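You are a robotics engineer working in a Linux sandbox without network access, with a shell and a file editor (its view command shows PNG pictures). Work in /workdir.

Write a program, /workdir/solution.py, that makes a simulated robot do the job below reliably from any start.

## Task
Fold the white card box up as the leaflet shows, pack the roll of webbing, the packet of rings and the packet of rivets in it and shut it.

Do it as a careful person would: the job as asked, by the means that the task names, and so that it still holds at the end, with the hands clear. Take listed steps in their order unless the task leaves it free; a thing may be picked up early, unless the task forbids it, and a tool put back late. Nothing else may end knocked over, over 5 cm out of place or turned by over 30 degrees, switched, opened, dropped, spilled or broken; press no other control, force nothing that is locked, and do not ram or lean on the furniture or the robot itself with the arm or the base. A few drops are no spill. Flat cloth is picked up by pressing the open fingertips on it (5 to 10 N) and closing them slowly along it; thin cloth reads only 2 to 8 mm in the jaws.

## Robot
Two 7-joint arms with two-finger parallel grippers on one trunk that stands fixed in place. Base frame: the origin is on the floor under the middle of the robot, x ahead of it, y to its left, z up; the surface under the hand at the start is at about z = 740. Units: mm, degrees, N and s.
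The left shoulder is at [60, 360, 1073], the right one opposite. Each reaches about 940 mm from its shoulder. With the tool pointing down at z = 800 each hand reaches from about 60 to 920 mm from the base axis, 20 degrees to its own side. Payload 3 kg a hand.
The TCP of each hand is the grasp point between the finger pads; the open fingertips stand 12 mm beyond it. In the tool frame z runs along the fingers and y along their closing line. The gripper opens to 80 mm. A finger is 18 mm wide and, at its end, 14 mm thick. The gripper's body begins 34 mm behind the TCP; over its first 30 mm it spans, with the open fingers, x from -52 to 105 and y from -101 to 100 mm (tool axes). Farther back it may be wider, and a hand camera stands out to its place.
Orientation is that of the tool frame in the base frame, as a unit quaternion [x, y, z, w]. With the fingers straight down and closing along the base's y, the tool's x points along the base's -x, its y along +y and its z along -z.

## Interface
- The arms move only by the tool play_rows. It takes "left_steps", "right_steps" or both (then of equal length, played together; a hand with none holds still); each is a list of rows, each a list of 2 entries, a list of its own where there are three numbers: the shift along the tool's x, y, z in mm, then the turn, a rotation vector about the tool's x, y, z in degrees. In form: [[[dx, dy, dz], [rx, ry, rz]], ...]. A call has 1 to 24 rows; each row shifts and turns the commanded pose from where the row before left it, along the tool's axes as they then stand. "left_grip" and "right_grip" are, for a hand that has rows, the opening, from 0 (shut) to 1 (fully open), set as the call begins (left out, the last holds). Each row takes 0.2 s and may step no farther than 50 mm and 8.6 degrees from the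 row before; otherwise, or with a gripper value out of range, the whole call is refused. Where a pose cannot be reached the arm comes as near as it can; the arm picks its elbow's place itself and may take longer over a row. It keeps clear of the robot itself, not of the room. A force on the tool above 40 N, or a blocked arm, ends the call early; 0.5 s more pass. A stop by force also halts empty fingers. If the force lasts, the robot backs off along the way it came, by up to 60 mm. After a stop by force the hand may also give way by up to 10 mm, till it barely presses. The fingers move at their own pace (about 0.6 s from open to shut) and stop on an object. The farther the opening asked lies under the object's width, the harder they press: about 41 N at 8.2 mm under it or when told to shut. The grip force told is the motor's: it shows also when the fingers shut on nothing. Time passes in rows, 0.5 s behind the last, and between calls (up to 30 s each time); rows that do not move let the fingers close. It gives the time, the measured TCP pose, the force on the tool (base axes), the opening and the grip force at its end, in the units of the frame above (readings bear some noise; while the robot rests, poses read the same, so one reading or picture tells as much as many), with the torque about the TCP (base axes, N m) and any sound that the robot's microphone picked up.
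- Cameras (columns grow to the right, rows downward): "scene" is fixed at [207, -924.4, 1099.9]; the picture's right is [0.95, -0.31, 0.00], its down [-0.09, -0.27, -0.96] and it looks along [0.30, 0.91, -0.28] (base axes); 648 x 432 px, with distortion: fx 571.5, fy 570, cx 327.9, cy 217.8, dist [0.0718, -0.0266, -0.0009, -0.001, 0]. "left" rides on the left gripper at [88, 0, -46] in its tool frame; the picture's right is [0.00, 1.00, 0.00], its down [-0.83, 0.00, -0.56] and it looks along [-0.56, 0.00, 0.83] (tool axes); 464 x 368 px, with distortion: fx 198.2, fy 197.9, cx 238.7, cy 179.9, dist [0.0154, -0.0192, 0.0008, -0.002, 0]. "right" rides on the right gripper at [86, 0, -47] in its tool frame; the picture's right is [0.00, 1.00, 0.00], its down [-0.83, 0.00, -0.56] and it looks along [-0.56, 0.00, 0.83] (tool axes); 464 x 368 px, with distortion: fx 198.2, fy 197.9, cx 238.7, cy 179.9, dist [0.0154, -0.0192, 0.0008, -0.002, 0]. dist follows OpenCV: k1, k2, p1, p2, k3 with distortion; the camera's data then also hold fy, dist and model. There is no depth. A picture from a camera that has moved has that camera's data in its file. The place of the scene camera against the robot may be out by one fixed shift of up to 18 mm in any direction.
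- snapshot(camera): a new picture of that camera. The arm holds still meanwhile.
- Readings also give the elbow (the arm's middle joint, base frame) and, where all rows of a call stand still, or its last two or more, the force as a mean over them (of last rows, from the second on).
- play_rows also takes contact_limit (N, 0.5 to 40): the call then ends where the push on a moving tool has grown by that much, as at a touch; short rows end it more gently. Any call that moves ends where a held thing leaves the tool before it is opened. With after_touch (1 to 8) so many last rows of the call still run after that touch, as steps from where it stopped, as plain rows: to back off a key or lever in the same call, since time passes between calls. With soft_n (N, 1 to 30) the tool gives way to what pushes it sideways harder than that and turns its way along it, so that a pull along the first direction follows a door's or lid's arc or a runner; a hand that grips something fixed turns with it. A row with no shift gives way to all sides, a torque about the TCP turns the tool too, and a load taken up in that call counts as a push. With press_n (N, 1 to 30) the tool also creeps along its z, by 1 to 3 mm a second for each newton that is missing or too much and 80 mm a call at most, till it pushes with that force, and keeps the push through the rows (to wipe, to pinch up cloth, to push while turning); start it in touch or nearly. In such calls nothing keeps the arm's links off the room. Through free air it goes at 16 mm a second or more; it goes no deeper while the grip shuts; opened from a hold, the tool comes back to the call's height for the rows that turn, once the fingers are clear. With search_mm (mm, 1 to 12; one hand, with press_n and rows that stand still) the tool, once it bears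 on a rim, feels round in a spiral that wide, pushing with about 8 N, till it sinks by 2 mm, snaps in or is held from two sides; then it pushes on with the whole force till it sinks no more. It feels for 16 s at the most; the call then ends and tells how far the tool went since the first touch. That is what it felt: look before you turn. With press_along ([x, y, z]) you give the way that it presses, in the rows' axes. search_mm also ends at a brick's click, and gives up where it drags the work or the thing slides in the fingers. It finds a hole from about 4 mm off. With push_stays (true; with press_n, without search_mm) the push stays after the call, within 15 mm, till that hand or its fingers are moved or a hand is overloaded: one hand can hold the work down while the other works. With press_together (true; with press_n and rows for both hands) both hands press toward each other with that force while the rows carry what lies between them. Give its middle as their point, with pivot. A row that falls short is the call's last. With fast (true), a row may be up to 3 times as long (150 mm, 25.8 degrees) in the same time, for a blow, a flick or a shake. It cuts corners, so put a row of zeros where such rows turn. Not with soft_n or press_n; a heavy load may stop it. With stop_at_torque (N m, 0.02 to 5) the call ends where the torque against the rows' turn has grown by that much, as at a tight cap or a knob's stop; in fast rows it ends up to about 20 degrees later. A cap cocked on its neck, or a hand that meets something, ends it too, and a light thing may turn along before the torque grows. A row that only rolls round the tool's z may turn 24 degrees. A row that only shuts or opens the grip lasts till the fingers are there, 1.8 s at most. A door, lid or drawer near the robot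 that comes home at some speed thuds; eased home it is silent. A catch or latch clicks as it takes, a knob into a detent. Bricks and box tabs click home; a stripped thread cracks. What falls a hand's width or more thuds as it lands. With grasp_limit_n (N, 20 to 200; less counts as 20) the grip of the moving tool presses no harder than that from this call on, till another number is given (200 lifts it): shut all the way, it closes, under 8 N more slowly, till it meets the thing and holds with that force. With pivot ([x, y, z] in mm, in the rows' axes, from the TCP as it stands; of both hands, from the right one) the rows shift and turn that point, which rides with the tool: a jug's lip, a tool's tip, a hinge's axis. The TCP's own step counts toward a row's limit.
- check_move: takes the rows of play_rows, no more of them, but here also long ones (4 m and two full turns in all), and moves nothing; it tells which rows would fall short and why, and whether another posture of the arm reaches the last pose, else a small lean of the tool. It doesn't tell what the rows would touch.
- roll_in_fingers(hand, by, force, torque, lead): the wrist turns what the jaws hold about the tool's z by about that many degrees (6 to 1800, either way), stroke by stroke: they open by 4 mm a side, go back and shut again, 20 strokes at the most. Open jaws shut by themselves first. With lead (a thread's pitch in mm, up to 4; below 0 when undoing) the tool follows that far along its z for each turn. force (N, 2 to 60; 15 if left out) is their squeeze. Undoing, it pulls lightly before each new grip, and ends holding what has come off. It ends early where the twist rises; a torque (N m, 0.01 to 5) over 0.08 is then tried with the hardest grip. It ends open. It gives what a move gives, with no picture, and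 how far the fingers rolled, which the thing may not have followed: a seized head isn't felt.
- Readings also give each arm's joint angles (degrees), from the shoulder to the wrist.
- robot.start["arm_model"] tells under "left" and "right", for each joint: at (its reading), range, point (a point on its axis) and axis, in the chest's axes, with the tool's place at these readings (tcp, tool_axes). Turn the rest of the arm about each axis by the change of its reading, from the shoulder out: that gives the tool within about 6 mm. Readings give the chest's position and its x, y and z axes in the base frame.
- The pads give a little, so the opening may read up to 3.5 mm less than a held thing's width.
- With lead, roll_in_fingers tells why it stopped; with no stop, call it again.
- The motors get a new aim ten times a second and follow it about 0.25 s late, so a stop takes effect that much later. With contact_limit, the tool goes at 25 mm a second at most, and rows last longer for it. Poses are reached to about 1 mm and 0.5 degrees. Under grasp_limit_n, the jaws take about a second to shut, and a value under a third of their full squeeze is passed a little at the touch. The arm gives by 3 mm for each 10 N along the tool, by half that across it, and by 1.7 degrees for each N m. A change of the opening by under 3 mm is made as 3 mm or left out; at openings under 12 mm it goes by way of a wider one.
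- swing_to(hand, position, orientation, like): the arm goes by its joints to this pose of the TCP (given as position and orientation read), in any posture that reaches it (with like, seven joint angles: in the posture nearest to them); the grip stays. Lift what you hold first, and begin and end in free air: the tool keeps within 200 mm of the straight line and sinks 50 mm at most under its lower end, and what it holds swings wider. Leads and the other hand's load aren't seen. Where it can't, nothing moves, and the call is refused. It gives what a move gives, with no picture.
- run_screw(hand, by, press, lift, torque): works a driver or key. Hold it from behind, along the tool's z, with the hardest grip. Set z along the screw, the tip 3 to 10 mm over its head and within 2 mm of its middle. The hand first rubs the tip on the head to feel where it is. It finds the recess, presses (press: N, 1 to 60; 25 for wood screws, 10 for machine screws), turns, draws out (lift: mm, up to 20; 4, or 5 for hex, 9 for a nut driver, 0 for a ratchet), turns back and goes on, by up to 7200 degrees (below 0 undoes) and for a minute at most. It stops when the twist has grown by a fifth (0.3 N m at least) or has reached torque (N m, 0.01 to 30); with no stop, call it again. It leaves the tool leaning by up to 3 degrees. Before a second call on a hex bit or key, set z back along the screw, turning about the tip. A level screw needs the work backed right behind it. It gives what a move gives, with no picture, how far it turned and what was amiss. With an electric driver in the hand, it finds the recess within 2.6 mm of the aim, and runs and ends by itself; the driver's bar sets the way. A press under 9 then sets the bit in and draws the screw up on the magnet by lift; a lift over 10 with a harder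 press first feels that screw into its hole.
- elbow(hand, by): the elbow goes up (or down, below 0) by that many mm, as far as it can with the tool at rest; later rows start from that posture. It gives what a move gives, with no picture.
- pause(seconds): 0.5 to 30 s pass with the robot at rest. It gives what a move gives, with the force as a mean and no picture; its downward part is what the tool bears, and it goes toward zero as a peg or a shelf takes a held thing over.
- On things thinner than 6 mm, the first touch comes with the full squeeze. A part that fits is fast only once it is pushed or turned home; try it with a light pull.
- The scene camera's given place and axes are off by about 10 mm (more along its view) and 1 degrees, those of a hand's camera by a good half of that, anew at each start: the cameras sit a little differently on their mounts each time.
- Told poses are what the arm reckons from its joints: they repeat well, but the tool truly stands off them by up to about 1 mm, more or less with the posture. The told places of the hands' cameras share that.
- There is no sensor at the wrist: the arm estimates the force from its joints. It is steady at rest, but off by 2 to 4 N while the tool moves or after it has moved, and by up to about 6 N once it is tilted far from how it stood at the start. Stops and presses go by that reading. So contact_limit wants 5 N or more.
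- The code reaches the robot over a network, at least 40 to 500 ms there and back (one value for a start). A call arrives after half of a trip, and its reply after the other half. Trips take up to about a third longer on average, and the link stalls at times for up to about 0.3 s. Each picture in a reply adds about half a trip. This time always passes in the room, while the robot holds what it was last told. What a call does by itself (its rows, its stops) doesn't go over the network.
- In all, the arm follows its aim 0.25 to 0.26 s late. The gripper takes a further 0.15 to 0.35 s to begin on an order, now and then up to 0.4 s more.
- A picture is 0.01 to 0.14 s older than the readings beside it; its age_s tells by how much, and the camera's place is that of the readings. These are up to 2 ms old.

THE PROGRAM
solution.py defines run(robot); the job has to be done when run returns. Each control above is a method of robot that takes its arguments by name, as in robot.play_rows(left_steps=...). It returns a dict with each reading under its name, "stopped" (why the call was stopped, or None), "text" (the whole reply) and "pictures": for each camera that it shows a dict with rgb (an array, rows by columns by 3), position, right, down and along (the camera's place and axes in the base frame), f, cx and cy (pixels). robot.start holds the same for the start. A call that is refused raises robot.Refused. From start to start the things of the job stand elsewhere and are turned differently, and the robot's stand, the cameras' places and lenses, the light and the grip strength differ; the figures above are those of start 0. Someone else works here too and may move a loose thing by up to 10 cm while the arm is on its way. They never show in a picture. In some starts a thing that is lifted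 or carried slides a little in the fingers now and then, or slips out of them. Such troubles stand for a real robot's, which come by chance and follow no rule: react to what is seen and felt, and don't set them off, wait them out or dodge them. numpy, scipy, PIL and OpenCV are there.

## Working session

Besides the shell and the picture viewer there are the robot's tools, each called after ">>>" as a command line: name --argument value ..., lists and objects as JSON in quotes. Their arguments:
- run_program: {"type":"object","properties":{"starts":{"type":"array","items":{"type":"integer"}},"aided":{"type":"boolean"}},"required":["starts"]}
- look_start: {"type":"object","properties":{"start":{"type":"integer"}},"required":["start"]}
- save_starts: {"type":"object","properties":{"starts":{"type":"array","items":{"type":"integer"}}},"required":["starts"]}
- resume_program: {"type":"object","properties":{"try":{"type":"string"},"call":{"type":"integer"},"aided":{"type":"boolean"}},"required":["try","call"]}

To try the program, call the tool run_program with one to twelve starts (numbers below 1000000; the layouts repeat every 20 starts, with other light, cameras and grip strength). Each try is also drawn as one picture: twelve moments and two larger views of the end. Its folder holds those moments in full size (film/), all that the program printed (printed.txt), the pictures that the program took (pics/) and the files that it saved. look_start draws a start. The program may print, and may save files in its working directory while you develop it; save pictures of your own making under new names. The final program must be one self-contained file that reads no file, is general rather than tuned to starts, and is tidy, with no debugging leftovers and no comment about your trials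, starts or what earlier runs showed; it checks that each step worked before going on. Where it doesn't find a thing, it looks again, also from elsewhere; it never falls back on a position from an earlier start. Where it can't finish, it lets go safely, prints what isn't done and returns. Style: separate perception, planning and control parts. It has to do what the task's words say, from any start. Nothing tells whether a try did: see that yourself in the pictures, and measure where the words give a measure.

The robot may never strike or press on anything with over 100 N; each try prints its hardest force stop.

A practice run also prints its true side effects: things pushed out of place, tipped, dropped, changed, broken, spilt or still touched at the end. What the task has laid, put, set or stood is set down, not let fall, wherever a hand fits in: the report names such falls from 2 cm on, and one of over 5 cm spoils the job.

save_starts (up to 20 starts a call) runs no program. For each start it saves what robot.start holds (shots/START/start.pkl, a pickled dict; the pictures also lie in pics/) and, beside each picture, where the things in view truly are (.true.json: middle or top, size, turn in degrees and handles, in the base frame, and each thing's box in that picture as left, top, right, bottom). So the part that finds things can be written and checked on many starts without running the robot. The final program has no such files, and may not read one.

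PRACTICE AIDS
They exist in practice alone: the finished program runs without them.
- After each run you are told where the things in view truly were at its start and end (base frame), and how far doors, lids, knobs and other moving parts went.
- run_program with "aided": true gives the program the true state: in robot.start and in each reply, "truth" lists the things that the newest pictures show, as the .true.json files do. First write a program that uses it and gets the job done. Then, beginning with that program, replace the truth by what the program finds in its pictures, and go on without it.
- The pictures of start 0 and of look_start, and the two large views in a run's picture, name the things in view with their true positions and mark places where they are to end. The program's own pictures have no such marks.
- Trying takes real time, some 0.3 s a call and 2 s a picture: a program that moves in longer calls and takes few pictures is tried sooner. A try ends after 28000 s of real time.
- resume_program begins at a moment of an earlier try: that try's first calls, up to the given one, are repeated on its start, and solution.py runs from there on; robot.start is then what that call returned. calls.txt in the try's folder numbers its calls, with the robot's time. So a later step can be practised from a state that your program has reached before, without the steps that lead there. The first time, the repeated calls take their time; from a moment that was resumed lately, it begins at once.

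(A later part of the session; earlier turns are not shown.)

```bash
cd /workdir && cat src/c_percept.py
```

```text
# ======================================================================================
# Perception
# ======================================================================================

USUAL_WOOD = np.array([0.23, -0.33, 4.7])
CARD_HUE = np.array([-0.2, 0.3])
SHADOW = -0.45


class View:
    """A hand camera's picture, freed of lens distortion, with the camera placed in the work frame.

    `mount` holds the camera's shift (mm) and turn (degrees) against its told place, in its own
    axes, and how far bright things bloom in its pictures (pixels).
    """

    def __init__(self, picture, hand_pose, gap, mirror, mount):
        flip = np.array([1.0, mirror, 1.0])
        self.told_place = (np.asarray(picture["position"]) - [0, 0, TABLE_Z]) * flip
        self.told_axes = np.array([picture[k] for k in ("right", "down", "along")]).T * flip[:, None]
        self.mount = mount
        self.hand_pose = hand_pose
        self.focus = np.array([picture["f"], picture.get("fy", picture["f"])])
        self.centre = np.array([picture["cx"], picture["cy"]])
        lens = np.array([[self.focus[0], 0, self.centre[0]], [0, self.focus[1], self.centre[1]], [0, 0, 1]])
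        self.shape = picture["rgb"].shape[:2]
        maps = cv2.initUndistortRectifyMap(lens, np.asarray(picture.get("dist", np.zeros(5)), float), None, lens,
                                           self.shape[::-1], cv2.CV_32FC1)
        self.rgb = cv2.remap(picture["rgb"].astype(np.float32), *maps, cv2.INTER_CUBIC).clip(0, 255)
        inside = cv2.remap(np.ones(self.shape, np.uint8), *maps, cv2.INTER_NEAREST)
        inside = cv2.erode(inside, np.ones((7, 7), np.uint8), borderValue=0)
        self.usable = (inside > 0) & ~self._own_hand(hand_pose, gap)
        self._colours()

    def _own_hand(self, pose, gap):
        half = gap / 2
        pieces = [[(x, s * y, z) for x in (-10, 10) for y, z in ((half - 2, 13), (half + 15, 13), (half - 2, -34), (half + 29, -34))]
                  for s in (-1, 1)]
        pieces.append([(x, y, -34) for x in (-30, 33) for y in (-100, 100)])
        mask = np.zeros(self.shape, np.uint8)
        for piece in pieces:
            pixels = self.project(pose[:3] + np.array(piece) @ attitude(pose).T)
            cv2.fillConvexPoly(mask, cv2.convexHull(pixels.round().astype(np.int32)), 1)
        return cv2.dilate(mask, np.ones((31, 31), np.uint8)) > 0

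    def _colours(self):
        """Hue and brightness against the table's wood, which takes out the camera's colour cast."""
        red, green, blue = np.log(cv2.GaussianBlur(self.rgb, (0, 0), 0.7) + 4).transpose(2, 0, 1)
        colour = np.dstack([red - green, blue - green, green])
        woody = self.usable & (abs(colour[..., 0] - 0.25) < 0.15) & (abs(colour[..., 1] + 0.38) < 0.17) & (green > 3.8)
        colour -= np.median(colour[woody], axis=0) if woody.sum() > 1000 else USUAL_WOOD
        self.hue, self.light = colour[..., :2], colour[..., 2]
        toward_card = self.hue @ CARD_HUE / (CARD_HUE @ CARD_HUE)
        off_line = np.linalg.norm(self.hue - toward_card.clip(0, 1.3)[..., None] * CARD_HUE, axis=2)
        self.card = toward_card.clip(0, 1) * (off_line < 0.15) * (self.light > SHADOW)
        self.wood = (np.linalg.norm(self.hue / [0.09, 0.14], axis=2) < 1) & (self.light > -0.9)

    def mirror(self):
        self.told_place = self.told_place * [1, -1, 1]
        self.told_axes = self.told_axes * [[1], [-1], [1]]

    def camera(self, mount=None):
        mount = self.mount if mount is None else mount
        return self.told_place + self.told_axes @ mount[:3], self.told_axes @ rotation(mount[3:6])

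    def project(self, points, mount=None):
        place, axes = self.camera(mount)
        local = (np.asarray(points, float) - place) @ axes
        return local[..., :2] / np.maximum(local[..., 2:], 5.0) * self.focus + self.centre

    def rays(self, pixels):
        return np.c_[(np.asarray(pixels, float) - self.centre) / self.focus, np.ones(len(pixels))] @ self.camera()[1].T

    def on_plane(self, pixels, z):
        place, rays = self.camera()[0], self.rays(pixels)
        return place + rays * ((z - place[2]) / np.minimum(rays[:, 2], -0.05))[:, None]

    def cover(self, slabs):
        """Which pixels the given convex slabs hide."""
        mask = np.zeros(self.shape, np.uint8)
        for corners in slabs:
            pixels = self.project(corners.reshape(-1, 3)).clip(-2e4, 2e4)
            cv2.fillConvexPoly(mask, cv2.convexHull((pixels * 16).round().astype(np.int32)), 1, shift=4)
        return mask


def sample(image, pixels, order=1):
    return ndimage.map_coordinates(image, [pixels[..., 1], pixels[..., 0]], order=order,
                                   output=np.float32 if order else None)


def edge_points(outline, spacing=5.0):
    """Points along the edges of a panel's two faces, and the edges' directions there."""
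    points, tangents = [], []
    corners = np.array(outline, float)
    for a, b in zip(corners, np.roll(corners, -1, axis=0)):
        length = np.linalg.norm(b - a)
        for along in np.arange(3.0, length - 2.0, spacing):
            for z in (0.0, CARD):
                points.append([*(a + (b - a) * along / length), z])
                tangents.append([*(b - a) / length, 0.0])
    return np.array(points), np.array(tangents)


EDGES = {name: edge_points(panel.outline) for name, panel in PANELS.items()}
EDGE_PANEL = np.concatenate([[name] * len(points) for name, (points, _) in EDGES.items()])


def bounding_planes(name):
    """The outward normals and offsets of a flat panel's surfaces, and which are white: cut edges are brown."""
    corners = np.array(PANELS[name].outline, float)
    middles = (corners + np.roll(corners, -1, axis=0)) / 2
    normals = np.array([unit(side[::-1] * [1, -1]) for side in middles - corners])
    normals *= np.sign(((middles - corners.mean(axis=0)) * normals).sum(axis=1))[:, None]
    creased = [any(cv2.pointPolygonTest(np.float32(panel.outline), tuple(middle), True) > -0.3
                   for neighbour, panel in PANELS.items() if neighbour != name and "tab" not in neighbour) for middle in middles]
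    return (np.vstack([np.c_[normals, np.zeros(len(normals))], [0, 0, -1], [0, 0, 1]]),
            np.r_[(middles * normals).sum(axis=1), 0, CARD], np.array(creased + [True, True]))


PLANES = {name: bounding_planes(name) for name in PANELS}


def shows_white(view, box, pixels):
    """Whether the rays through these pixels meet a white surface of the box first."""
    place, rays, placed = view.camera()[0], view.rays(pixels), box.placements()
    nearest, white = np.full(len(rays), np.inf), np.zeros(len(rays), bool)
    for name, (normals, offsets, colours) in PLANES.items():
        turn, shift = placed[name]
        normals = normals @ turn.T
        slope = normals @ rays.T + 1e-12
        reach = (offsets + normals @ (shift - place))[:, None] / slope
        entries = np.where(slope < 0, reach, -np.inf)
        entry = entries.max(axis=0)
        hit = (entry < np.where(slope > 0, reach, np.inf).min(axis=0)) & (entry < nearest)
        nearest[hit], white[hit] = entry[hit], colours[entries[:, hit].argmax(axis=0)]
    return white


def placed_edges(box):
    placed = box.placements()
    points = np.vstack([EDGES[name][0] @ placed[name][0].T + placed[name][1] for name in PANELS])
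    tangents = np.vstack([EDGES[name][1] @ placed[name][0].T for name in PANELS])
    return points, tangents


@dataclass
class Matches:
    """Points of the box's outline in a view, and where the picture has that outline."""
    view: View
    index: np.ndarray
    normals: np.ndarray
    found: np.ndarray
    expected: int

    def errors(self, points, mount):
        return ((self.view.project(points[self.index], mount) - self.found) * self.normals).sum(axis=1) + mount[6]


def match_outline(view, box, reach, panels=PANELS):
    """Look, within `reach` pixels, for the places where the white of these panels should end."""
    index = np.flatnonzero(np.isin(EDGE_PANEL, list(panels)))
    points, tangents = (values[index] for values in placed_edges(box))
    pixels = view.project(points)
    along = view.project(points + tangents) - pixels
    size = np.linalg.norm(along, axis=1)
    normals = along[:, ::-1] * [1, -1] / np.maximum(size, 1e-6)[:, None]
    white = np.array([shows_white(view, box, pixels + distance * normals) for distance in (-2.2, -1.2, -0.3, 0.3, 1.2, 2.2)])
    backward = white[3]
    normals[backward] *= -1
    white[:, backward] = white[::-1, backward]
    keep = white[:3].all(axis=0) & ~white[3:5].any(axis=0) & (size > 0.15)
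    for distance in (-reach, reach):
        keep &= sample(view.usable, pixels + distance * normals, 0)
    index, pixels, normals = index[keep], pixels[keep], normals[keep]

    steps = np.arange(-reach - 1.0, reach + 1.01, 0.5)
    profile = sample(view.rgb[..., 2], pixels[:, None] + steps[:, None] * normals[:, None])
    drop = profile[:, :-3] - profile[:, 3:]
    best = drop[:, 1:-1].argmax(axis=1) + 1
    rows = np.arange(len(index))
    before, peak, after = (drop[rows, best + k] for k in (-1, 0, 1))
    offset = steps[best] + 0.75 + 0.25 * (after - before) / np.maximum(2 * peak - before - after, 1e-3)
    good = (peak > 0.14 * profile[rows, best]) & (peak >= before) & (peak >= after)
    good &= sample(view.card, pixels + (offset - 2.5)[:, None] * normals) > 0.4
    found = pixels + offset[:, None] * normals
    lit = sample(view.light, pixels - 2.5 * normals) > SHADOW
    return Matches(view, index[good], normals[good], found[good], int((lit | good).sum()))


def fit_box(views, box, creases=(), panels=PANELS, mounts=(), reaches=(6, 3, 2)):
    """Fit the box's place, the named creases and the given camera mounts to its outline.

    The mounts are changed in place.  Gives the box and the share of its outline that agrees.
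    """
    def unpack(values):
        fitted = Box(Frame(*values[:3]), {**box.angles, **dict(zip(creases, values[3:]))})
        return fitted, {id(m): v for m, v in zip(mounts, values[3 + len(creases):].reshape(-1, 7))}

    def errors(values):
        fitted, trial = unpack(values)
        points = placed_edges(fitted)[0]
        return np.concatenate([m.errors(points, trial.get(id(m.view.mount), m.view.mount)) for m in matches])

    values = np.r_[box.frame.x, box.frame.y, box.frame.yaw, [box.angle(c) for c in creases], np.ravel(mounts)]
    prior = np.r_[values[:3 + len(creases)], np.zeros(7 * len(mounts))]
    spread = np.r_[20, 20, 10, [10] * len(creases), [6, 6, 6, 0.6, 0.6, 0.6, 0.3] * len(mounts)]
    for reach in reaches:
        matches = [match_outline(view, unpack(values)[0], reach, panels) for view in views]
        if sum(len(m.index) for m in matches) < 20:
            return box, 0.0

        def cost(trial, scale=reach / 4):
            error = errors(trial)
            return np.r_[np.sign(error) * scale * np.sqrt(np.log1p((error / scale) ** 2)), (trial - prior) / spread]

        values = least_squares(cost, values, x_scale=spread, max_nfev=12).x
        for mount in mounts:
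            mount[:] = unpack(values)[1][id(mount)]
    return unpack(values)[0], float((abs(errors(values)) < 1.0).sum() / sum(m.expected for m in matches))


class TableMap:
    """The table from above in square cells: where card, bare wood and other things were seen."""
    CELL = 4.0
    LOW, HIGH = np.array([60.0, -800.0]), np.array([1160.0, 800.0])

    def __init__(self, views):
        xs, ys = (np.arange(a, b, self.CELL) for a, b in zip(self.LOW, self.HIGH))
        self.points = np.stack(np.meshgrid(xs, ys, [0.0], indexing="ij"), axis=-1)[:, :, 0]
        seen, card = np.zeros((2, len(xs), len(ys)), np.float32)
        self.wood = np.zeros(seen.shape, bool)
        for view in views:
            pixels = view.project(self.points)
            usable = sample(view.usable, pixels, 0)
            seen += usable
            card += usable * sample(view.card, pixels)
            self.wood |= usable & sample(view.wood, pixels, 0)
        self.seen = seen > 0
        self.card = card / np.maximum(seen, 1)

    def cells(self, points):
        """Columns and rows, as OpenCV counts them, of points on the table."""
        return ((np.asarray(points)[..., :2] - self.LOW) / self.CELL)[..., ::-1]

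    def footprint(self, bodies):
        mask = np.zeros(self.wood.shape, np.uint8)
        for corners in bodies:
            cells = self.cells(np.reshape(corners, (-1, np.shape(corners)[-1])))
            cv2.fillConvexPoly(mask, cv2.convexHull((cells * 16).round().astype(np.int32)), 1, shift=4)
        return mask > 0


def find_box(views, angles=None, yaws=range(0, 360, 4)):
    """Search the whole table for the box; its place is then good to about a centimetre."""
    table = TableMap(views)
    half = 90
    evidence = np.pad((table.card - 0.5) * table.seen, half).astype(np.float32)
    best = (-np.inf, None)
    for yaw in yaws:
        shape = np.zeros((2 * half + 1, 2 * half + 1), np.uint8)
        for corners in Box(Frame(0, 0, yaw), angles or {}).slabs().values():
            cells = corners.reshape(-1, 3)[:, 1::-1] / table.CELL + half
            cv2.fillConvexPoly(shape, cv2.convexHull(cells.round().astype(np.int32)), 1)
        rim = cv2.dilate(shape, np.ones((9, 9), np.uint8)) - shape
        score = cv2.matchTemplate(evidence, (shape / shape.sum() - rim / rim.sum()).astype(np.float32), cv2.TM_CCORR)
        cell = np.unravel_index(score.argmax(), score.shape)
        best = max(best, (score[cell], Frame(*table.points[cell][:2], wrap(yaw))), key=lambda pair: pair[0])
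    return Box(best[1], angles or {}) if best[0] > 0.5 else None


def family(names):
    """The named panels and all that hang on them."""
    found = list(names)
    for name, panel in PANELS.items():
        if panel.parent in found and name not in found:
            found.append(name)
    return found


def best_guess(view, box, guesses):
    """The box with that set of crease angles which best explains both the white area and the cut edges."""
    evidence = (view.card - 0.5) * view.usable

    def score(bent):
        edges = match_outline(view, bent, 2, family(guesses[0]))
        return (evidence * view.cover(bent.slabs().values())).sum() + 3 * len(edges.index) - edges.expected

    return max((box.bent(guess) for guess in guesses), key=score)


def track_box(view, box, unknowns):
    """The box, followed from where it was last known, or None.  Each unknown lists guesses at some creases' angles."""
    changed = list({name: None for guesses in unknowns for name in guesses[0]})
    steady = [name for name in PANELS if name not in family(changed)]
    fitted, agreed = fit_box([view], box, panels=steady, reaches=(10, 5, 3))
    if agreed < 0.5:
        found = find_box([view], box.angles, box.frame.yaw + np.arange(-48, 49, 4))
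        if found:
            fitted, agreed = fit_box([view], found, panels=steady, reaches=(14, 8, 5, 3))
    if agreed < 0.5:
        return None
    for guesses in unknowns:
        fitted = best_guess(view, fitted, guesses)
    return fit_box([view], fitted, creases=changed, reaches=(4, 2))[0]


def fit_shut(view, box):
    """The box as it lies, if the view shows it with its lid down; shutting may have pushed it forward."""
    shut = box.bent(SHUT)
    fitted, agreed = max((fit_box([view], replace(shut, frame=shut.frame.carry(Frame(0, shift))), reaches=(4, 2))
                          for shift in range(-20, 6, 5)), key=lambda fit: fit[1])
    note('fit_shut', agreed)
    return fitted if agreed > 0.6 else None


@dataclass(frozen=True)
class Sighting:
    """One of the goods as it lies: `goods` has the size it shows that way up."""
    goods: Goods
    frame: Frame
    misfit: float

    def corners(self):
        return self.frame.to_work(self.goods.corners())


def ways_up(goods):
    on_edge = replace(goods, width=goods.height, height=goods.width, round=False)
    return (goods, on_edge) if goods.round else (goods, on_edge, replace(on_edge, length=goods.width, height=goods.length))


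def colour_masks(view, goods):
    """The pixels of the thing's colour, and these with the ones that glare has washed out."""
    hue = np.array(goods.hue)
    strength = view.hue @ hue / (hue @ hue)
    off_hue = np.linalg.norm(view.hue - strength[..., None] * hue, axis=2)
    greenish = hue[0] < 0
    lit = view.light > (-1.0 if greenish else -1.8)
    colour = lit & (strength > (0.55 if greenish else 0.3)) & (off_hue < 0.3)
    across = CARD_HUE[::-1] * [1, -1]
    return [colour, colour | (lit & (view.hue @ across / (hue @ across) > 0.15))]


def rides_along(goods, before, after):
    """Whether the thing between the fingers has kept its place in the picture while the hand moved."""
    near = before.cover([before.hand_pose[:3] + goods.corners() * [1.6, 1.6, 3] - [0, 0, 40]]) > 0
    first, second = (colour_masks(view, goods)[0] & near for view in (before, after))
    note('rides', round((first & second).sum() / max(1, (first | second).sum()), 2), first.sum())
    return (first & second).sum() > 0.72 * max(200, (first | second).sum())


def coloured_patches(view, goods):
    """Whole patches of the thing's colour, with the white label on them."""
    masks = colour_masks(view, goods)
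    colour = masks[0]
    if not goods.round:
        _, labels, stats, _ = cv2.connectedComponentsWithStats((view.card > 0.45).astype(np.uint8), connectivity=4)
        label_size = 1.4 * goods.length * view.focus[0] / (view.camera()[0][2] - goods.height)
        masks[0] = colour | (stats[:, 2:4].max(axis=1) < label_size)[labels]
    border = cv2.dilate((~view.usable).astype(np.uint8), np.ones((3, 3), np.uint8)) > 0
    for mask in masks:
        mask = cv2.morphologyEx((mask & view.usable).astype(np.uint8), cv2.MORPH_CLOSE, np.ones((5, 5), np.uint8))
        _, labels, stats, _ = cv2.connectedComponentsWithStats(mask)
        for label in np.flatnonzero((stats[:, 4] > 60) & (stats[:, 4] < 25000)):
            patch = labels == label
            if (patch & border).sum() <= 3 and colour[patch].mean() > 0.06:
                yield patch


def find_goods(view, goods, floor=0.0):
    """The patch of the thing's colour that has its shape, or None."""
    directions = np.array([(cos(a), sin(a)) for a in range(0, 360, 10)])
    best = None
    for patch in coloured_patches(view, goods):
        hull = cv2.convexHull(np.argwhere(patch)[:, ::-1].astype(np.float32))[:, 0]
        outline = view.on_plane(hull, floor + goods.height)[:, :2]
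        if not 0.6 * goods.length < np.linalg.norm(np.ptp(outline, axis=0)) < 3 * goods.length:
            continue
        reach = (hull @ directions.T).max(axis=0)
        scale = np.linalg.norm(view.camera()[0] - np.r_[outline.mean(axis=0), floor]) / view.focus[0]
        for rank, shape in enumerate(ways_up(goods)):
            def errors(values):
                corners = Frame(*values[:3]).to_work(shape.corners()) + [0, 0, floor]
                return np.r_[(view.project(corners) @ directions.T).max(axis=0) + values[3] - reach, values[3]]

            for yaw in (0,) if shape.round else (0, 60, 120):
                fit = least_squares(errors, [*outline.mean(axis=0), yaw, 0], loss="soft_l1", max_nfev=20)
                misfit = np.sqrt(np.mean(fit.fun ** 2)) * scale + (0.8 if rank else 0.0)
                if misfit < 1.5 + scale and (best is None or misfit < best.misfit):
                    best = Sighting(shape, Frame(*fit.x[:3]), misfit)
    return best
```

```bash
cd /workdir && ls runs | tail -12; cat dev/d3.py; cat dev/d1.py; cat dev/harness.py; cat dev/dl.py; cat dev/build.sh dev/lg.sh; for d in runs/082* runs/083*; do echo $d; cat $d/log.txt | sed 's/np.float64//g' | cut -c1-220 | tail -30; done
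```

```text
075_start5
076_start5
077_start5
078_start5
079_start5
080_start13
081_start13
081_start19
081_start5
081_start6
082_start19
083_start19
def run(robot):
    j=begin(robot); rig=j.rig; f=j.box.frame
    roll=FrontRoll(replace(f.carry(INNER_WALL.hinge),z=.2).carry(Frame(-2.3)))
    rig.aim[RIGHT]=roll.pinching()[-1][0]; rig.aim[LEFT]=rig.bearing_down[LEFT]=INNER_WALL.holder.aim(LEFT,f)
    fine('start'); depth=9.; pinch=PINCH
    rig.work(RIGHT,[rig.aim[RIGHT]]*3,15); rig.work(RIGHT,[roll.astride(0)],mm=4); fine('astride'); rig.work(RIGHT,[roll.astride(depth)],mm=2); fine('9')
    for turn in range(8):
        force=min(28+1.3*turn,35)
        while rig.load(RIGHT)<force and depth<19 and rig.clicks<2:
            depth+=np.clip((force-rig.load(RIGHT))/2.8,.6,2); rig.work(RIGHT,[roll.astride(depth)],mm=.7)
        if turn==0: fine('pressed'); rig.work(RIGHT,[roll.astride(depth)]*7,pinch)
        else: rig.wait(5)
        fine(f'latch {depth:.1f}')
        if rig.clicks>=2: break
        if CENTRE:
            off=(rig.lag(RIGHT)@roll.frame.axes)[0]
            if abs(off)>1: roll.frame=roll.frame.carry(Frame(.7*off)); rig.work(RIGHT,[roll.astride(depth)],mm=.7); fine('centred')
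PINCH,CENTRE=9.5,0
def run(robot):
    j=begin(robot); plan=steps(j)
    for name,action in plan[globals().get('FIRST',0):]:
        note('==',name); t=time.time()
        try: action()
        except (GiveUp,Trouble) as e: say('END',name,type(e).__name__,e); break
        if name.startswith('finding'): checkpoint(j); f=j.box.frame; note('found',np.array([f.x,f.y,f.yaw]),j.workplace,'mirror',j.rig.mirror)
    else: say('DONE')
    j.withdraw()


# ---- development harness
import pickle, time
np.set_printoptions(precision=1, suppress=True, linewidth=200)
AB={'ls':'side','rs':'side','lfe':'front ear','rfe':'front ear','lbe':'back ear','rbe':'back ear','llw':'wing','rlw':'wing','fw':'front wall','wt':'rim','iw':'inner wall','bw':'back wall','l':'lid','lf':'flap'}
class Spy:
    def __init__(s,robot): s.r=robot; s.start=robot.start; s.Refused=robot.Refused; s.n=0; s.T={}; s.fresh={}; s.pic=None; s.note(robot.start); s.log=open('log.txt','w'); s.old={}
    def note(s,rep):
        t=rep.get('truth')
        if t:
            s.fresh={x['name']:x for x in (t.get('things',t) if isinstance(t,dict) else t)}; s.T.update(s.fresh)
    def __getattr__(s,k):
        def call(**a):
            rep=getattr(s.r,k)(**a); s.n+=1; s.note(rep)
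            if k=='snapshot': s.pic=rep['pictures'][a['camera']]
            if rep.get('stopped') and 'contact_limit' not in a or 'short by' in rep['text']:
                import traceback; st=[f.name for f in traceback.extract_stack() if f.name not in('call','_call','_ask','play','move','<lambda>','persist','<module>','run','run_path','_run_code','_run_module_code','_run_module_as_main')]
                m=re.search(r'.*short by.*',rep['text']); say(f'[{s.n}] STOP',st[-3:],str(rep['stopped'] or m.group())[:140])
            for l in rep['text'].splitlines():
                if 'leant' in l or 'thud' in l: say(f'[{s.n}]',l)
            return rep
        return call
def say(*a):
    print(*a)
def note(*a):
    print(f'[{SPY.n}]',*a,file=SPY.log,flush=True)
def truth_angles(m):
    out={}
    for n,t in SPY.fresh.items():
        if n.startswith('white card box ') and 'now' in t:
            ab=''.join(w[0] for w in n[15:].split()); name=AB[ab]
            if name in('side','front ear','back ear','wing'): name=part((1 if ab[0]=='r' else -1)*m,name)
            out[name]=t['now']
    return out
def truth_frame(m):
    t=SPY.fresh.get('white card box')
    return t and Frame(t['centre'][0],t['centre'][1]*m,wrap(t['yaw']*m,180))
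def short(d): return ' '.join(''.join(w[0] for w in k.split())+{'flap':'p','wing':'g'}.get(k.split()[-1],'')+f'={v:.0f}' for k,v in d.items())
def peek(tag=''):
    if not globals().get('PEEK',1): return
    SPY.snapshot(camera='scene'); a={k:round(v) for k,v in truth_angles(JOB.rig.mirror).items()}; f=truth_frame(JOB.rig.mirror)
    note('  peek',tag,short({k:v for k,v in a.items() if SPY.old.get(k,0)!=v}),f and f'box {f.x:.0f} {f.y:.0f} {f.yaw:.0f}',*[f'{h[0]} lag{JOB.rig.lag(h)} F{np.array(JOB.rig.reading(h,"wrist_force"))}' for h in HANDS if JOB.rig.aim[h][2]<100]); SPY.old.update(a)
_look=Rig.look
def look(s,hand):
    v=_look(s,hand); a=s.arm(hand)
    pickle.dump(dict(pic=SPY.pic,pose=s.measured(hand),gap=s.gap(hand),mirror=s.mirror,arm=a,mount=s.mounts[a].copy(),truth=SPY.fresh,angles=truth_angles(s.mirror),
                     box=JOB.box and (JOB.box.frame.x,JOB.box.frame.y,JOB.box.frame.yaw,JOB.box.angles)),open(f'v{SPY.n:03d}.pkl','wb'))
    return v
Rig.look=look
_inspect=Job.inspect
def inspect(s,*a,**k):
    before=s.box.angles; old=dict(SPY.old); v=_inspect(s,*a,**k); f=s.box.frame; t=truth_frame(s.rig.mirror); A=truth_angles(s.rig.mirror); SPY.old.update({k:round(v) for k,v in A.items()})
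    note(f'inspect t={s.rig.reply["time"]:.0f} box {f.x:.1f} {f.y:.1f} {f.yaw:.1f}',t and f'err {f.x-t.x:.1f} {f.y-t.y:.1f} {f.yaw-t.yaw:.1f}','| est',short({k:v for k,v in s.box.angles.items() if before.get(k)!=v}),'| true',short({k:v for k,v in A.items() if abs(v-old.get(k,0))>1.5}))
    if s.packed: note('    goods',*[f'{g.name[-6:]} {s.box.frame.to_local(p.frame.origin)[:2]} {wrap(p.frame.yaw-f.yaw,180):.0f} h{p.goods.height} m{p.misfit:.1f}' for g,p in s.places.items()])
    checkpoint(s); return v
Job.inspect=inspect
def checkpoint(s):
    pickle.dump(dict(mirror=s.rig.mirror,mounts=s.rig.mounts,aim=s.rig.aim,packed=[GOODS.index(g) for g in s.packed],box=(s.box.frame.x,s.box.frame.y,s.box.frame.yaw,s.box.angles),
        loose={GOODS.index(g):(v.frame.x,v.frame.y,v.frame.yaw) for g,v in s.places.items()},
        site=s.site and (s.site._room.clip(-120,250).astype(np.float16),s.site._support.clip(-120,250).astype(np.float16))),open(f'c{SPY.n:03d}.pkl','wb'))
def begin(robot):
    global SPY,JOB
    SPY=Spy(robot); JOB=j=Job(SPY)
    if 'STATE' in globals():
        import base64,zlib; c=pickle.loads(zlib.decompress(base64.b64decode(STATE))); SPY.n=c['n']
        j.rig.mirror=c['mirror']; j.rig.mounts=c['mounts']; j.rig.aim=c['aim']; j.rig.inexact=set(); j.box=Box(Frame(*c['box'][:3]),c['box'][3])
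        j.packed={GOODS[i] for i in c.get('packed',[])}
        j.places={GOODS[i]:Sighting(GOODS[i],Frame(*v),1) for i,v in c['loose'].items()}
        j.site=Site.__new__(Site); j.site.map=TableMap([]); j.site._room,j.site._support=[x.astype(float) for x in c['site']]; j.workplace=choose_workplace(j.site)
        if 'left_position' not in robot.start: j.rig.reply=robot.pause(seconds=.5); SPY.n+=1
    return j
def fine(tag=''):
    rig=JOB.rig; SPY.snapshot(camera='scene'); a=truth_angles(rig.mirror); f,r,i=[a.get(k,np.nan) for k in('front wall','rim','inner wall')]
    t=51*heading(f)+7*heading(f+r)+53*heading(f+r+i); b=SPY.fresh.get('white card box',{})
    note(f'{tag:14s} fw {f:.1f} r {r:.1f} iw {i:.1f} tab {-t[0]:.1f} {t[1]+1.4:.1f} s {a.get("near side",0):.0f} {a.get("far side",0):.0f} tilt {b.get("tilt")} gap {rig.gap(RIGHT)} g {rig.reading(RIGHT,"gripper_force")} clicks {rig.clicks}',
         *[f'{h[0]} lag{rig.lag(h)} F{np.array(rig.reading(h,"wrist_force"))}' for h in HANDS if rig.aim[h][2]<100])
#!/bin/bash
# build.sh [driver.py [checkpoint.pkl [first step]]]
cd /workdir; cat src/[a-g]_*.py > solution.py
if [ -n "$1" ]; then cat dev/harness.py dev/dl.py >> solution.py
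 if [ -n "$2" ]; then python3 - "$2" >> solution.py <<'P'
import sys,pickle,zlib,base64,re
c=pickle.load(open(sys.argv[1],'rb')); c['n']=int(re.findall(r'c(\d+)\.pkl',sys.argv[1])[0])
print('STATE=',base64.b64encode(zlib.compress(pickle.dumps(c))))
P
 fi
 [ -n "$3" ] && echo "FIRST=$3" >> solution.py
 cat dev/$1 >> solution.py
fi
python3 -m py_compile solution.py
#!/bin/bash
cd /workdir; for d in $(ls -d runs/* | tail -${1:-1}); do echo "== $d"; grep -v -e straighten -e '  ->' $d/log.txt; done
runs/082_start19
[135] start          fw 90.6 r 38.4 iw 128.4 tab 16.5 6.1 s 88 88 tilt 0 gap 11.6 g 41.7 clicks 0 l lag[1.8 0.1 7.2] F[-0.3  1.4 10.4] r lag[ 1.1 -0.9  6.7] F[-5.3 -3.5 17.1]
[138] astride        fw 90.5 r 41.9 iw 126.2 tab 15.6 5.6 s 89 89 tilt 0 gap 16.6 g 7.2 clicks 0 l lag[ 1.7 -0.3  7.2] F[-0.8  1.1 10.7] r lag[-0.  -0.3  0. ] F[-2.9 -1.2  4.4]
[140] 9              fw 90.4 r 44.7 iw 124.5 tab 14.9 5.2 s 89 89 tilt 0 gap 16.1 g 5.9 clicks 0 l lag[ 1.7 -0.3  7.2] F[ 0.   0.6 10.1] r lag[2.5 0.2 8.5] F[-2.8 -0.8 21. ]
[144] pressed        fw 90.3 r 45.8 iw 123.6 tab 14.8 5.1 s 89 89 tilt 0 gap 16.1 g 5.1 clicks 0 l lag[ 1.7 -0.3  7.2] F[0.4 0.3 9.8] r lag[ 3.4  0.4 12.2] F[-3.1 -2.9 29.7]
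[146] latch 12.7     fw 90.5 r 55.9 iw 121.2 tab 8.5 3.3 s 89 89 tilt 0 gap 10.6 g 13.2 clicks 0 l lag[ 1.7 -0.2  7.2] F[0.2 0.5 9.9] r lag[ 3.  -2.1 11.5] F[-0.9 -4.5 27.6]
[148] centred        fw 90.5 r 56.8 iw 120.6 tab 8.3 3.2 s 89 89 tilt 0 gap 10.4 g 12.1 clicks 0 l lag[ 1.7 -0.2  7.2] F[ 0.2  0.6 10. ] r lag[ 3.2 -1.2 11.4] F[-0.9 -3.5 28.1]
[151] latch 13.3     fw 90.4 r 60.6 iw 118.2 tab 7.2 2.8 s 89 89 tilt 0 gap 9.7 g 9.6 clicks 0 l lag[ 1.7 -0.1  7.2] F[ 0.   0.9 10.2] r lag[ 3.5 -1.5 11.6] F[-1.7 -4.2 29.1]
[156] latch 15.2     fw 90.0 r 69.9 iw 109.9 tab 6.8 1.8 s 89 89 tilt 0 gap 9.5 g 8.7 clicks 0 l lag[ 1.7 -0.1  7.2] F[-0.1  0.8 10.2] r lag[ 3.9 -1.4 12.7] F[ 0.  -2.8 29.8]
[160] latch 16.6     fw 89.6 r 80.9 iw 99.5 tab 6.5 0.6 s 89 89 tilt 0 gap 9.5 g 8.2 clicks 2 l lag[1.6 0.  7.2] F[0.2 0.9 9.9] r lag[ 4.3 -1.3 13.1] F[-0.4 -6.1 33.6]
runs/083_start19
[135] start          fw 90.6 r 38.7 iw 128.3 tab 16.3 6.1 s 88 88 tilt 0 gap 11.6 g 41.7 clicks 0 l lag[1.8 0.1 7.2] F[-0.3  1.4 10.4] r lag[ 1.1 -0.9  6.7] F[-5.3 -3.5 17.1]
[138] astride        fw 90.5 r 41.8 iw 126.3 tab 15.6 5.6 s 89 89 tilt 0 gap 16.7 g 6.7 clicks 0 l lag[ 1.7 -0.3  7.2] F[-0.7  1.  10.7] r lag[-0.1 -0.2 -0.1] F[-2.8  0.4  4.3]
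[140] 9              fw 90.4 r 44.5 iw 124.5 tab 15.0 5.3 s 89 89 tilt 0 gap 16.3 g 5.8 clicks 0 l lag[ 1.7 -0.3  7.2] F[ 0.   0.6 10.1] r lag[2.5 0.4 8.5] F[-3.  -0.9 21.1]
[144] pressed        fw 90.3 r 45.4 iw 123.8 tab 14.9 5.2 s 89 89 tilt 0 gap 16.3 g 5.5 clicks 0 l lag[ 1.7 -0.3  7.2] F[0.3 0.5 9.9] r lag[ 3.4  0.6 11.8] F[-3.4 -2.8 30. ]
[146] latch 12.4     fw 90.5 r 52.7 iw 122.4 tab 10.1 3.7 s 89 89 tilt 0 gap 11.9 g 13.9 clicks 0 l lag[ 1.7 -0.2  7.2] F[0.2 0.6 9.9] r lag[ 3.1 -1.5 11.3] F[-2.4 -3.5 26.9]
[151] latch 14.5     fw 90.4 r 55.7 iw 120.4 tab 9.4 3.4 s 89 89 tilt 0 gap 11.3 g 11.7 clicks 0 l lag[ 1.7 -0.1  7.2] F[0.3 0.7 9.8] r lag[ 3.6 -1.5 13.1] F[-3.8 -3.8 31.5]
[153] latch 14.5     fw 90.4 r 56.5 iw 120.0 tab 9.1 3.3 s 89 89 tilt 0 gap 11.2 g 11.2 clicks 0 l lag[ 1.7 -0.1  7.2] F[0.2 0.8 9.9] r lag[ 3.7 -1.5 13.1] F[-3.5 -3.9 31.3]
[157] latch 15.7     fw 90.4 r 57.9 iw 118.9 tab 8.9 3.1 s 89 89 tilt 0 gap 11.0 g 10.0 clicks 0 l lag[1.7 0.  7.2] F[ 0.2  0.9 10. ] r lag[ 4.  -1.5 14.2] F[-2.3 -3.  32.7]
[161] latch 16.9     fw 90.1 r 62.6 iw 114.6 tab 8.8 2.7 s 89 89 tilt 0 gap 11.1 g 10.4 clicks 0 l lag[1.7 0.1 7.2] F[0.2 1.  9.9] r lag[ 4.2 -1.3 15.2] F[-3.  -3.3 34.5]
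[163] latch 16.9     fw 89.9 r 66.0 iw 111.5 tab 8.7 2.3 s 89 89 tilt 0 gap 11.0 g 10.3 clicks 0 l lag[1.7 0.1 7.2] F[0.1 1.1 9.9] r lag[ 4.2 -1.4 14.9] F[-2.8 -3.1 33.6]
[168] latch 18.7     fw 89.8 r 69.8 iw 107.8 tab 8.8 1.9 s 89 89 tilt 0 gap 11.0 g 10.3 clicks 0 l lag[1.7 0.2 7.2] F[ 0.   1.4 10.1] r lag[ 4.8 -1.1 16. ] F[-1.4 -4.4 36. ]
[170] latch 18.7     fw 89.8 r 69.9 iw 107.9 tab 8.6 1.9 s 89 89 tilt 0 gap 11.0 g 9.5 clicks 0 l lag[1.7 0.2 7.2] F[0.1 1.4 9.8] r lag[ 4.7 -1.  16. ] F[-1.7 -4.6 36.6]
```

```bash
cd /workdir && grep -h "latch" runs/0[6-8]*/log.txt | sed 's/np.float64//g' | cut -c1-200 | tail -60
```

```text
[165] latch 10.5     fw 89.9 r 71.9 iw 108.1 tab 6.7 1.6 s 88 88 tilt 0 gap 9.5 g 6.6 clicks 0 l lag[ 1.6 -1.3  7.1] F[-1.2  0.5 19.2] r lag[ 2.3 -1.6  8.3] F[ 0.   2.8 23.3]
[168] latch 12.5     fw 89.6 r 81.8 iw 98.6 tab 6.6 0.4 s 89 89 tilt 0 gap 9.5 g 6.3 clicks 2 l lag[ 1.6 -1.2  7.1] F[ 0.2  1.4 17.1] r lag[ 2.6 -1.4  8.9] F[-0.7  2.  29. ]
[191] latch 13.6     fw 90.5 r 57.4 iw 120.6 tab 7.8 3.1 s 90 90 tilt 0 gap 10.0 g 11.0 clicks 0 l lag[ 2.4 -1.2  7.1] F[ 0.2 -0.7 14.7] r lag[ 3.6 -0.5 12.5] F[ 0.7 -1.4 26.8]
[195] latch 15.5     fw 90.5 r 60.8 iw 118.6 tab 6.7 2.8 s 90 90 tilt 0 gap 9.3 g 7.9 clicks 0 l lag[ 2.4 -1.1  7.1] F[ 0.4 -0.8 14.6] r lag[ 4.  -0.6 14.1] F[-0.3 -1.8 29.4]
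[199] latch 16.7     fw 90.0 r 68.7 iw 111.3 tab 6.5 1.9 s 90 90 tilt 0 gap 9.3 g 7.9 clicks 0 l lag[ 2.4 -1.1  7.1] F[ 0.  -0.3 14.9] r lag[ 4.1 -0.6 14.3] F[ 0.7 -3.  29.2]
[202] latch 17.7     fw 89.6 r 80.2 iw 100.2 tab 6.5 0.6 s 90 90 tilt 0 gap 9.3 g 8.3 clicks 2 l lag[ 2.3 -1.   7.1] F[ 0.1 -0.1 14.8] r lag[ 4.3 -0.5 14.2] F[ 0.2 -3.3 31.4]
[162] latch 9.6      fw 90.5 r 54.2 iw 122.4 tab 8.8 3.5 s 90 90 tilt 0 gap 10.8 g 15.9 clicks 0 l lag[ 2.5 -0.   7.6] F[ 1.7  2.4 18.5] r lag[ 1.4 -2.1  8.8] F[ 3.2 -8.5 26. ]
[165] latch 10.7     fw 90.5 r 65.9 iw 112.8 tab 7.6 2.2 s 90 90 tilt 0 gap 10.1 g 9.4 clicks 0 l lag[2.5 0.1 7.6] F[ 1.6  2.7 18.5] r lag[ 1.4 -2.4  8.6] F[ 3.1 -9.8 27.8]
[170] latch 14.0     fw 89.5 r 88.1 iw 92.4 tab 6.5 -0.3 s 90 90 tilt 0 gap 9.8 g 7.4 clicks 2 l lag[2.4 0.1 7.6] F[ 2.   2.5 18.2] r lag[ 1.8 -2.3  9.7] F[ 3.1 -7.7 30.1]
[167] latch 12.9     fw 90.5 r 59.3 iw 120.1 tab 6.6 2.9 s 89 89 tilt 0 gap 9.0 g 16.4 clicks 0 l lag[ 1.8 -0.2  7.3] F[-0.4  0.8  9.9] r lag[ 3.4 -3.2 11.4] F[-1.2 -8.5 29.1]
[169] latch 12.9     fw 90.5 r 60.5 iw 119.0 tab 6.6 2.8 s 89 89 tilt 0 gap 9.0 g 16.4 clicks 0 l lag[ 1.8 -0.1  7.3] F[-0.5  1.  10.2] r lag[ 3.4 -3.1 11.3] F[-1.6 -8.2 27.9]
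[172] latch 14.0     fw 90.5 r 61.2 iw 118.4 tab 6.5 2.7 s 89 89 tilt 0 gap 9.0 g 16.7 clicks 0 l lag[1.8 0.  7.3] F[-0.5  1.3 10.1] r lag[ 3.6 -2.8 12.3] F[-0.1 -7.1 30.6]
[176] latch 15.2     fw 90.4 r 63.0 iw 116.7 tab 6.5 2.5 s 89 89 tilt 0 gap 9.1 g 16.4 clicks 0 l lag[1.8 0.2 7.3] F[-0.6  1.7 10.3] r lag[ 3.8 -2.5 13.3] F[-0.9 -7.4 32.1]
[179] latch 15.8     fw 90.1 r 68.5 iw 111.5 tab 6.5 2.0 s 89 89 tilt 0 gap 9.2 g 15.9 clicks 0 l lag[1.7 0.3 7.2] F[-0.6  2.  10.1] r lag[ 3.9 -2.5 13.2] F[-2.2 -6.3 34.2]
[181] latch 15.8     fw 89.8 r 74.0 iw 106.2 tab 6.5 1.4 s 89 89 tilt 0 gap 9.2 g 17.0 clicks 0 l lag[1.7 0.4 7.2] F[-1.   2.4 10.5] r lag[ 3.9 -2.5 12.7] F[-1.6 -6.  31.7]
[146] latch 12.7     fw 90.5 r 55.9 iw 121.2 tab 8.5 3.3 s 89 89 tilt 0 gap 10.6 g 13.2 clicks 0 l lag[ 1.7 -0.2  7.2] F[0.2 0.5 9.9] r lag[ 3.  -2.1 11.5] F[-0.9 -4.5 27.6]
[151] latch 13.3     fw 90.4 r 60.6 iw 118.2 tab 7.2 2.8 s 89 89 tilt 0 gap 9.7 g 9.6 clicks 0 l lag[ 1.7 -0.1  7.2] F[ 0.   0.9 10.2] r lag[ 3.5 -1.5 11.6] F[-1.7 -4.2 29.1]
[156] latch 15.2     fw 90.0 r 69.9 iw 109.9 tab 6.8 1.8 s 89 89 tilt 0 gap 9.5 g 8.7 clicks 0 l lag[ 1.7 -0.1  7.2] F[-0.1  0.8 10.2] r lag[ 3.9 -1.4 12.7] F[ 0.  -2.8 29.8]
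[160] latch 16.6     fw 89.6 r 80.9 iw 99.5 tab 6.5 0.6 s 89 89 tilt 0 gap 9.5 g 8.2 clicks 2 l lag[1.6 0.  7.2] F[0.2 0.9 9.9] r lag[ 4.3 -1.3 13.1] F[-0.4 -6.1 33.6]
[146] latch 12.4     fw 90.5 r 52.7 iw 122.4 tab 10.1 3.7 s 89 89 tilt 0 gap 11.9 g 13.9 clicks 0 l lag[ 1.7 -0.2  7.2] F[0.2 0.6 9.9] r lag[ 3.1 -1.5 11.3] F[-2.4 -3.5 26.9]
[151] latch 14.5     fw 90.4 r 55.7 iw 120.4 tab 9.4 3.4 s 89 89 tilt 0 gap 11.3 g 11.7 clicks 0 l lag[ 1.7 -0.1  7.2] F[0.3 0.7 9.8] r lag[ 3.6 -1.5 13.1] F[-3.8 -3.8 31.5]
[153] latch 14.5     fw 90.4 r 56.5 iw 120.0 tab 9.1 3.3 s 89 89 tilt 0 gap 11.2 g 11.2 clicks 0 l lag[ 1.7 -0.1  7.2] F[0.2 0.8 9.9] r lag[ 3.7 -1.5 13.1] F[-3.5 -3.9 31.3]
[157] latch 15.7     fw 90.4 r 57.9 iw 118.9 tab 8.9 3.1 s 89 89 tilt 0 gap 11.0 g 10.0 clicks 0 l lag[1.7 0.  7.2] F[ 0.2  0.9 10. ] r lag[ 4.  -1.5 14.2] F[-2.3 -3.  32.7]
[161] latch 16.9     fw 90.1 r 62.6 iw 114.6 tab 8.8 2.7 s 89 89 tilt 0 gap 11.1 g 10.4 clicks 0 l lag[1.7 0.1 7.2] F[0.2 1.  9.9] r lag[ 4.2 -1.3 15.2] F[-3.  -3.3 34.5]
[163] latch 16.9     fw 89.9 r 66.0 iw 111.5 tab 8.7 2.3 s 89 89 tilt 0 gap 11.0 g 10.3 clicks 0 l lag[1.7 0.1 7.2] F[0.1 1.1 9.9] r lag[ 4.2 -1.4 14.9] F[-2.8 -3.1 33.6]
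[168] latch 18.7     fw 89.8 r 69.8 iw 107.8 tab 8.8 1.9 s 89 89 tilt 0 gap 11.0 g 10.3 clicks 0 l lag[1.7 0.2 7.2] F[ 0.   1.4 10.1] r lag[ 4.8 -1.1 16. ] F[-1.4 -4.4 36. ]
[170] latch 18.7     fw 89.8 r 69.9 iw 107.9 tab 8.6 1.9 s 89 89 tilt 0 gap 11.0 g 9.5 clicks 0 l lag[1.7 0.2 7.2] F[0.1 1.4 9.8] r lag[ 4.7 -1.  16. ] F[-1.7 -4.6 36.6]
```

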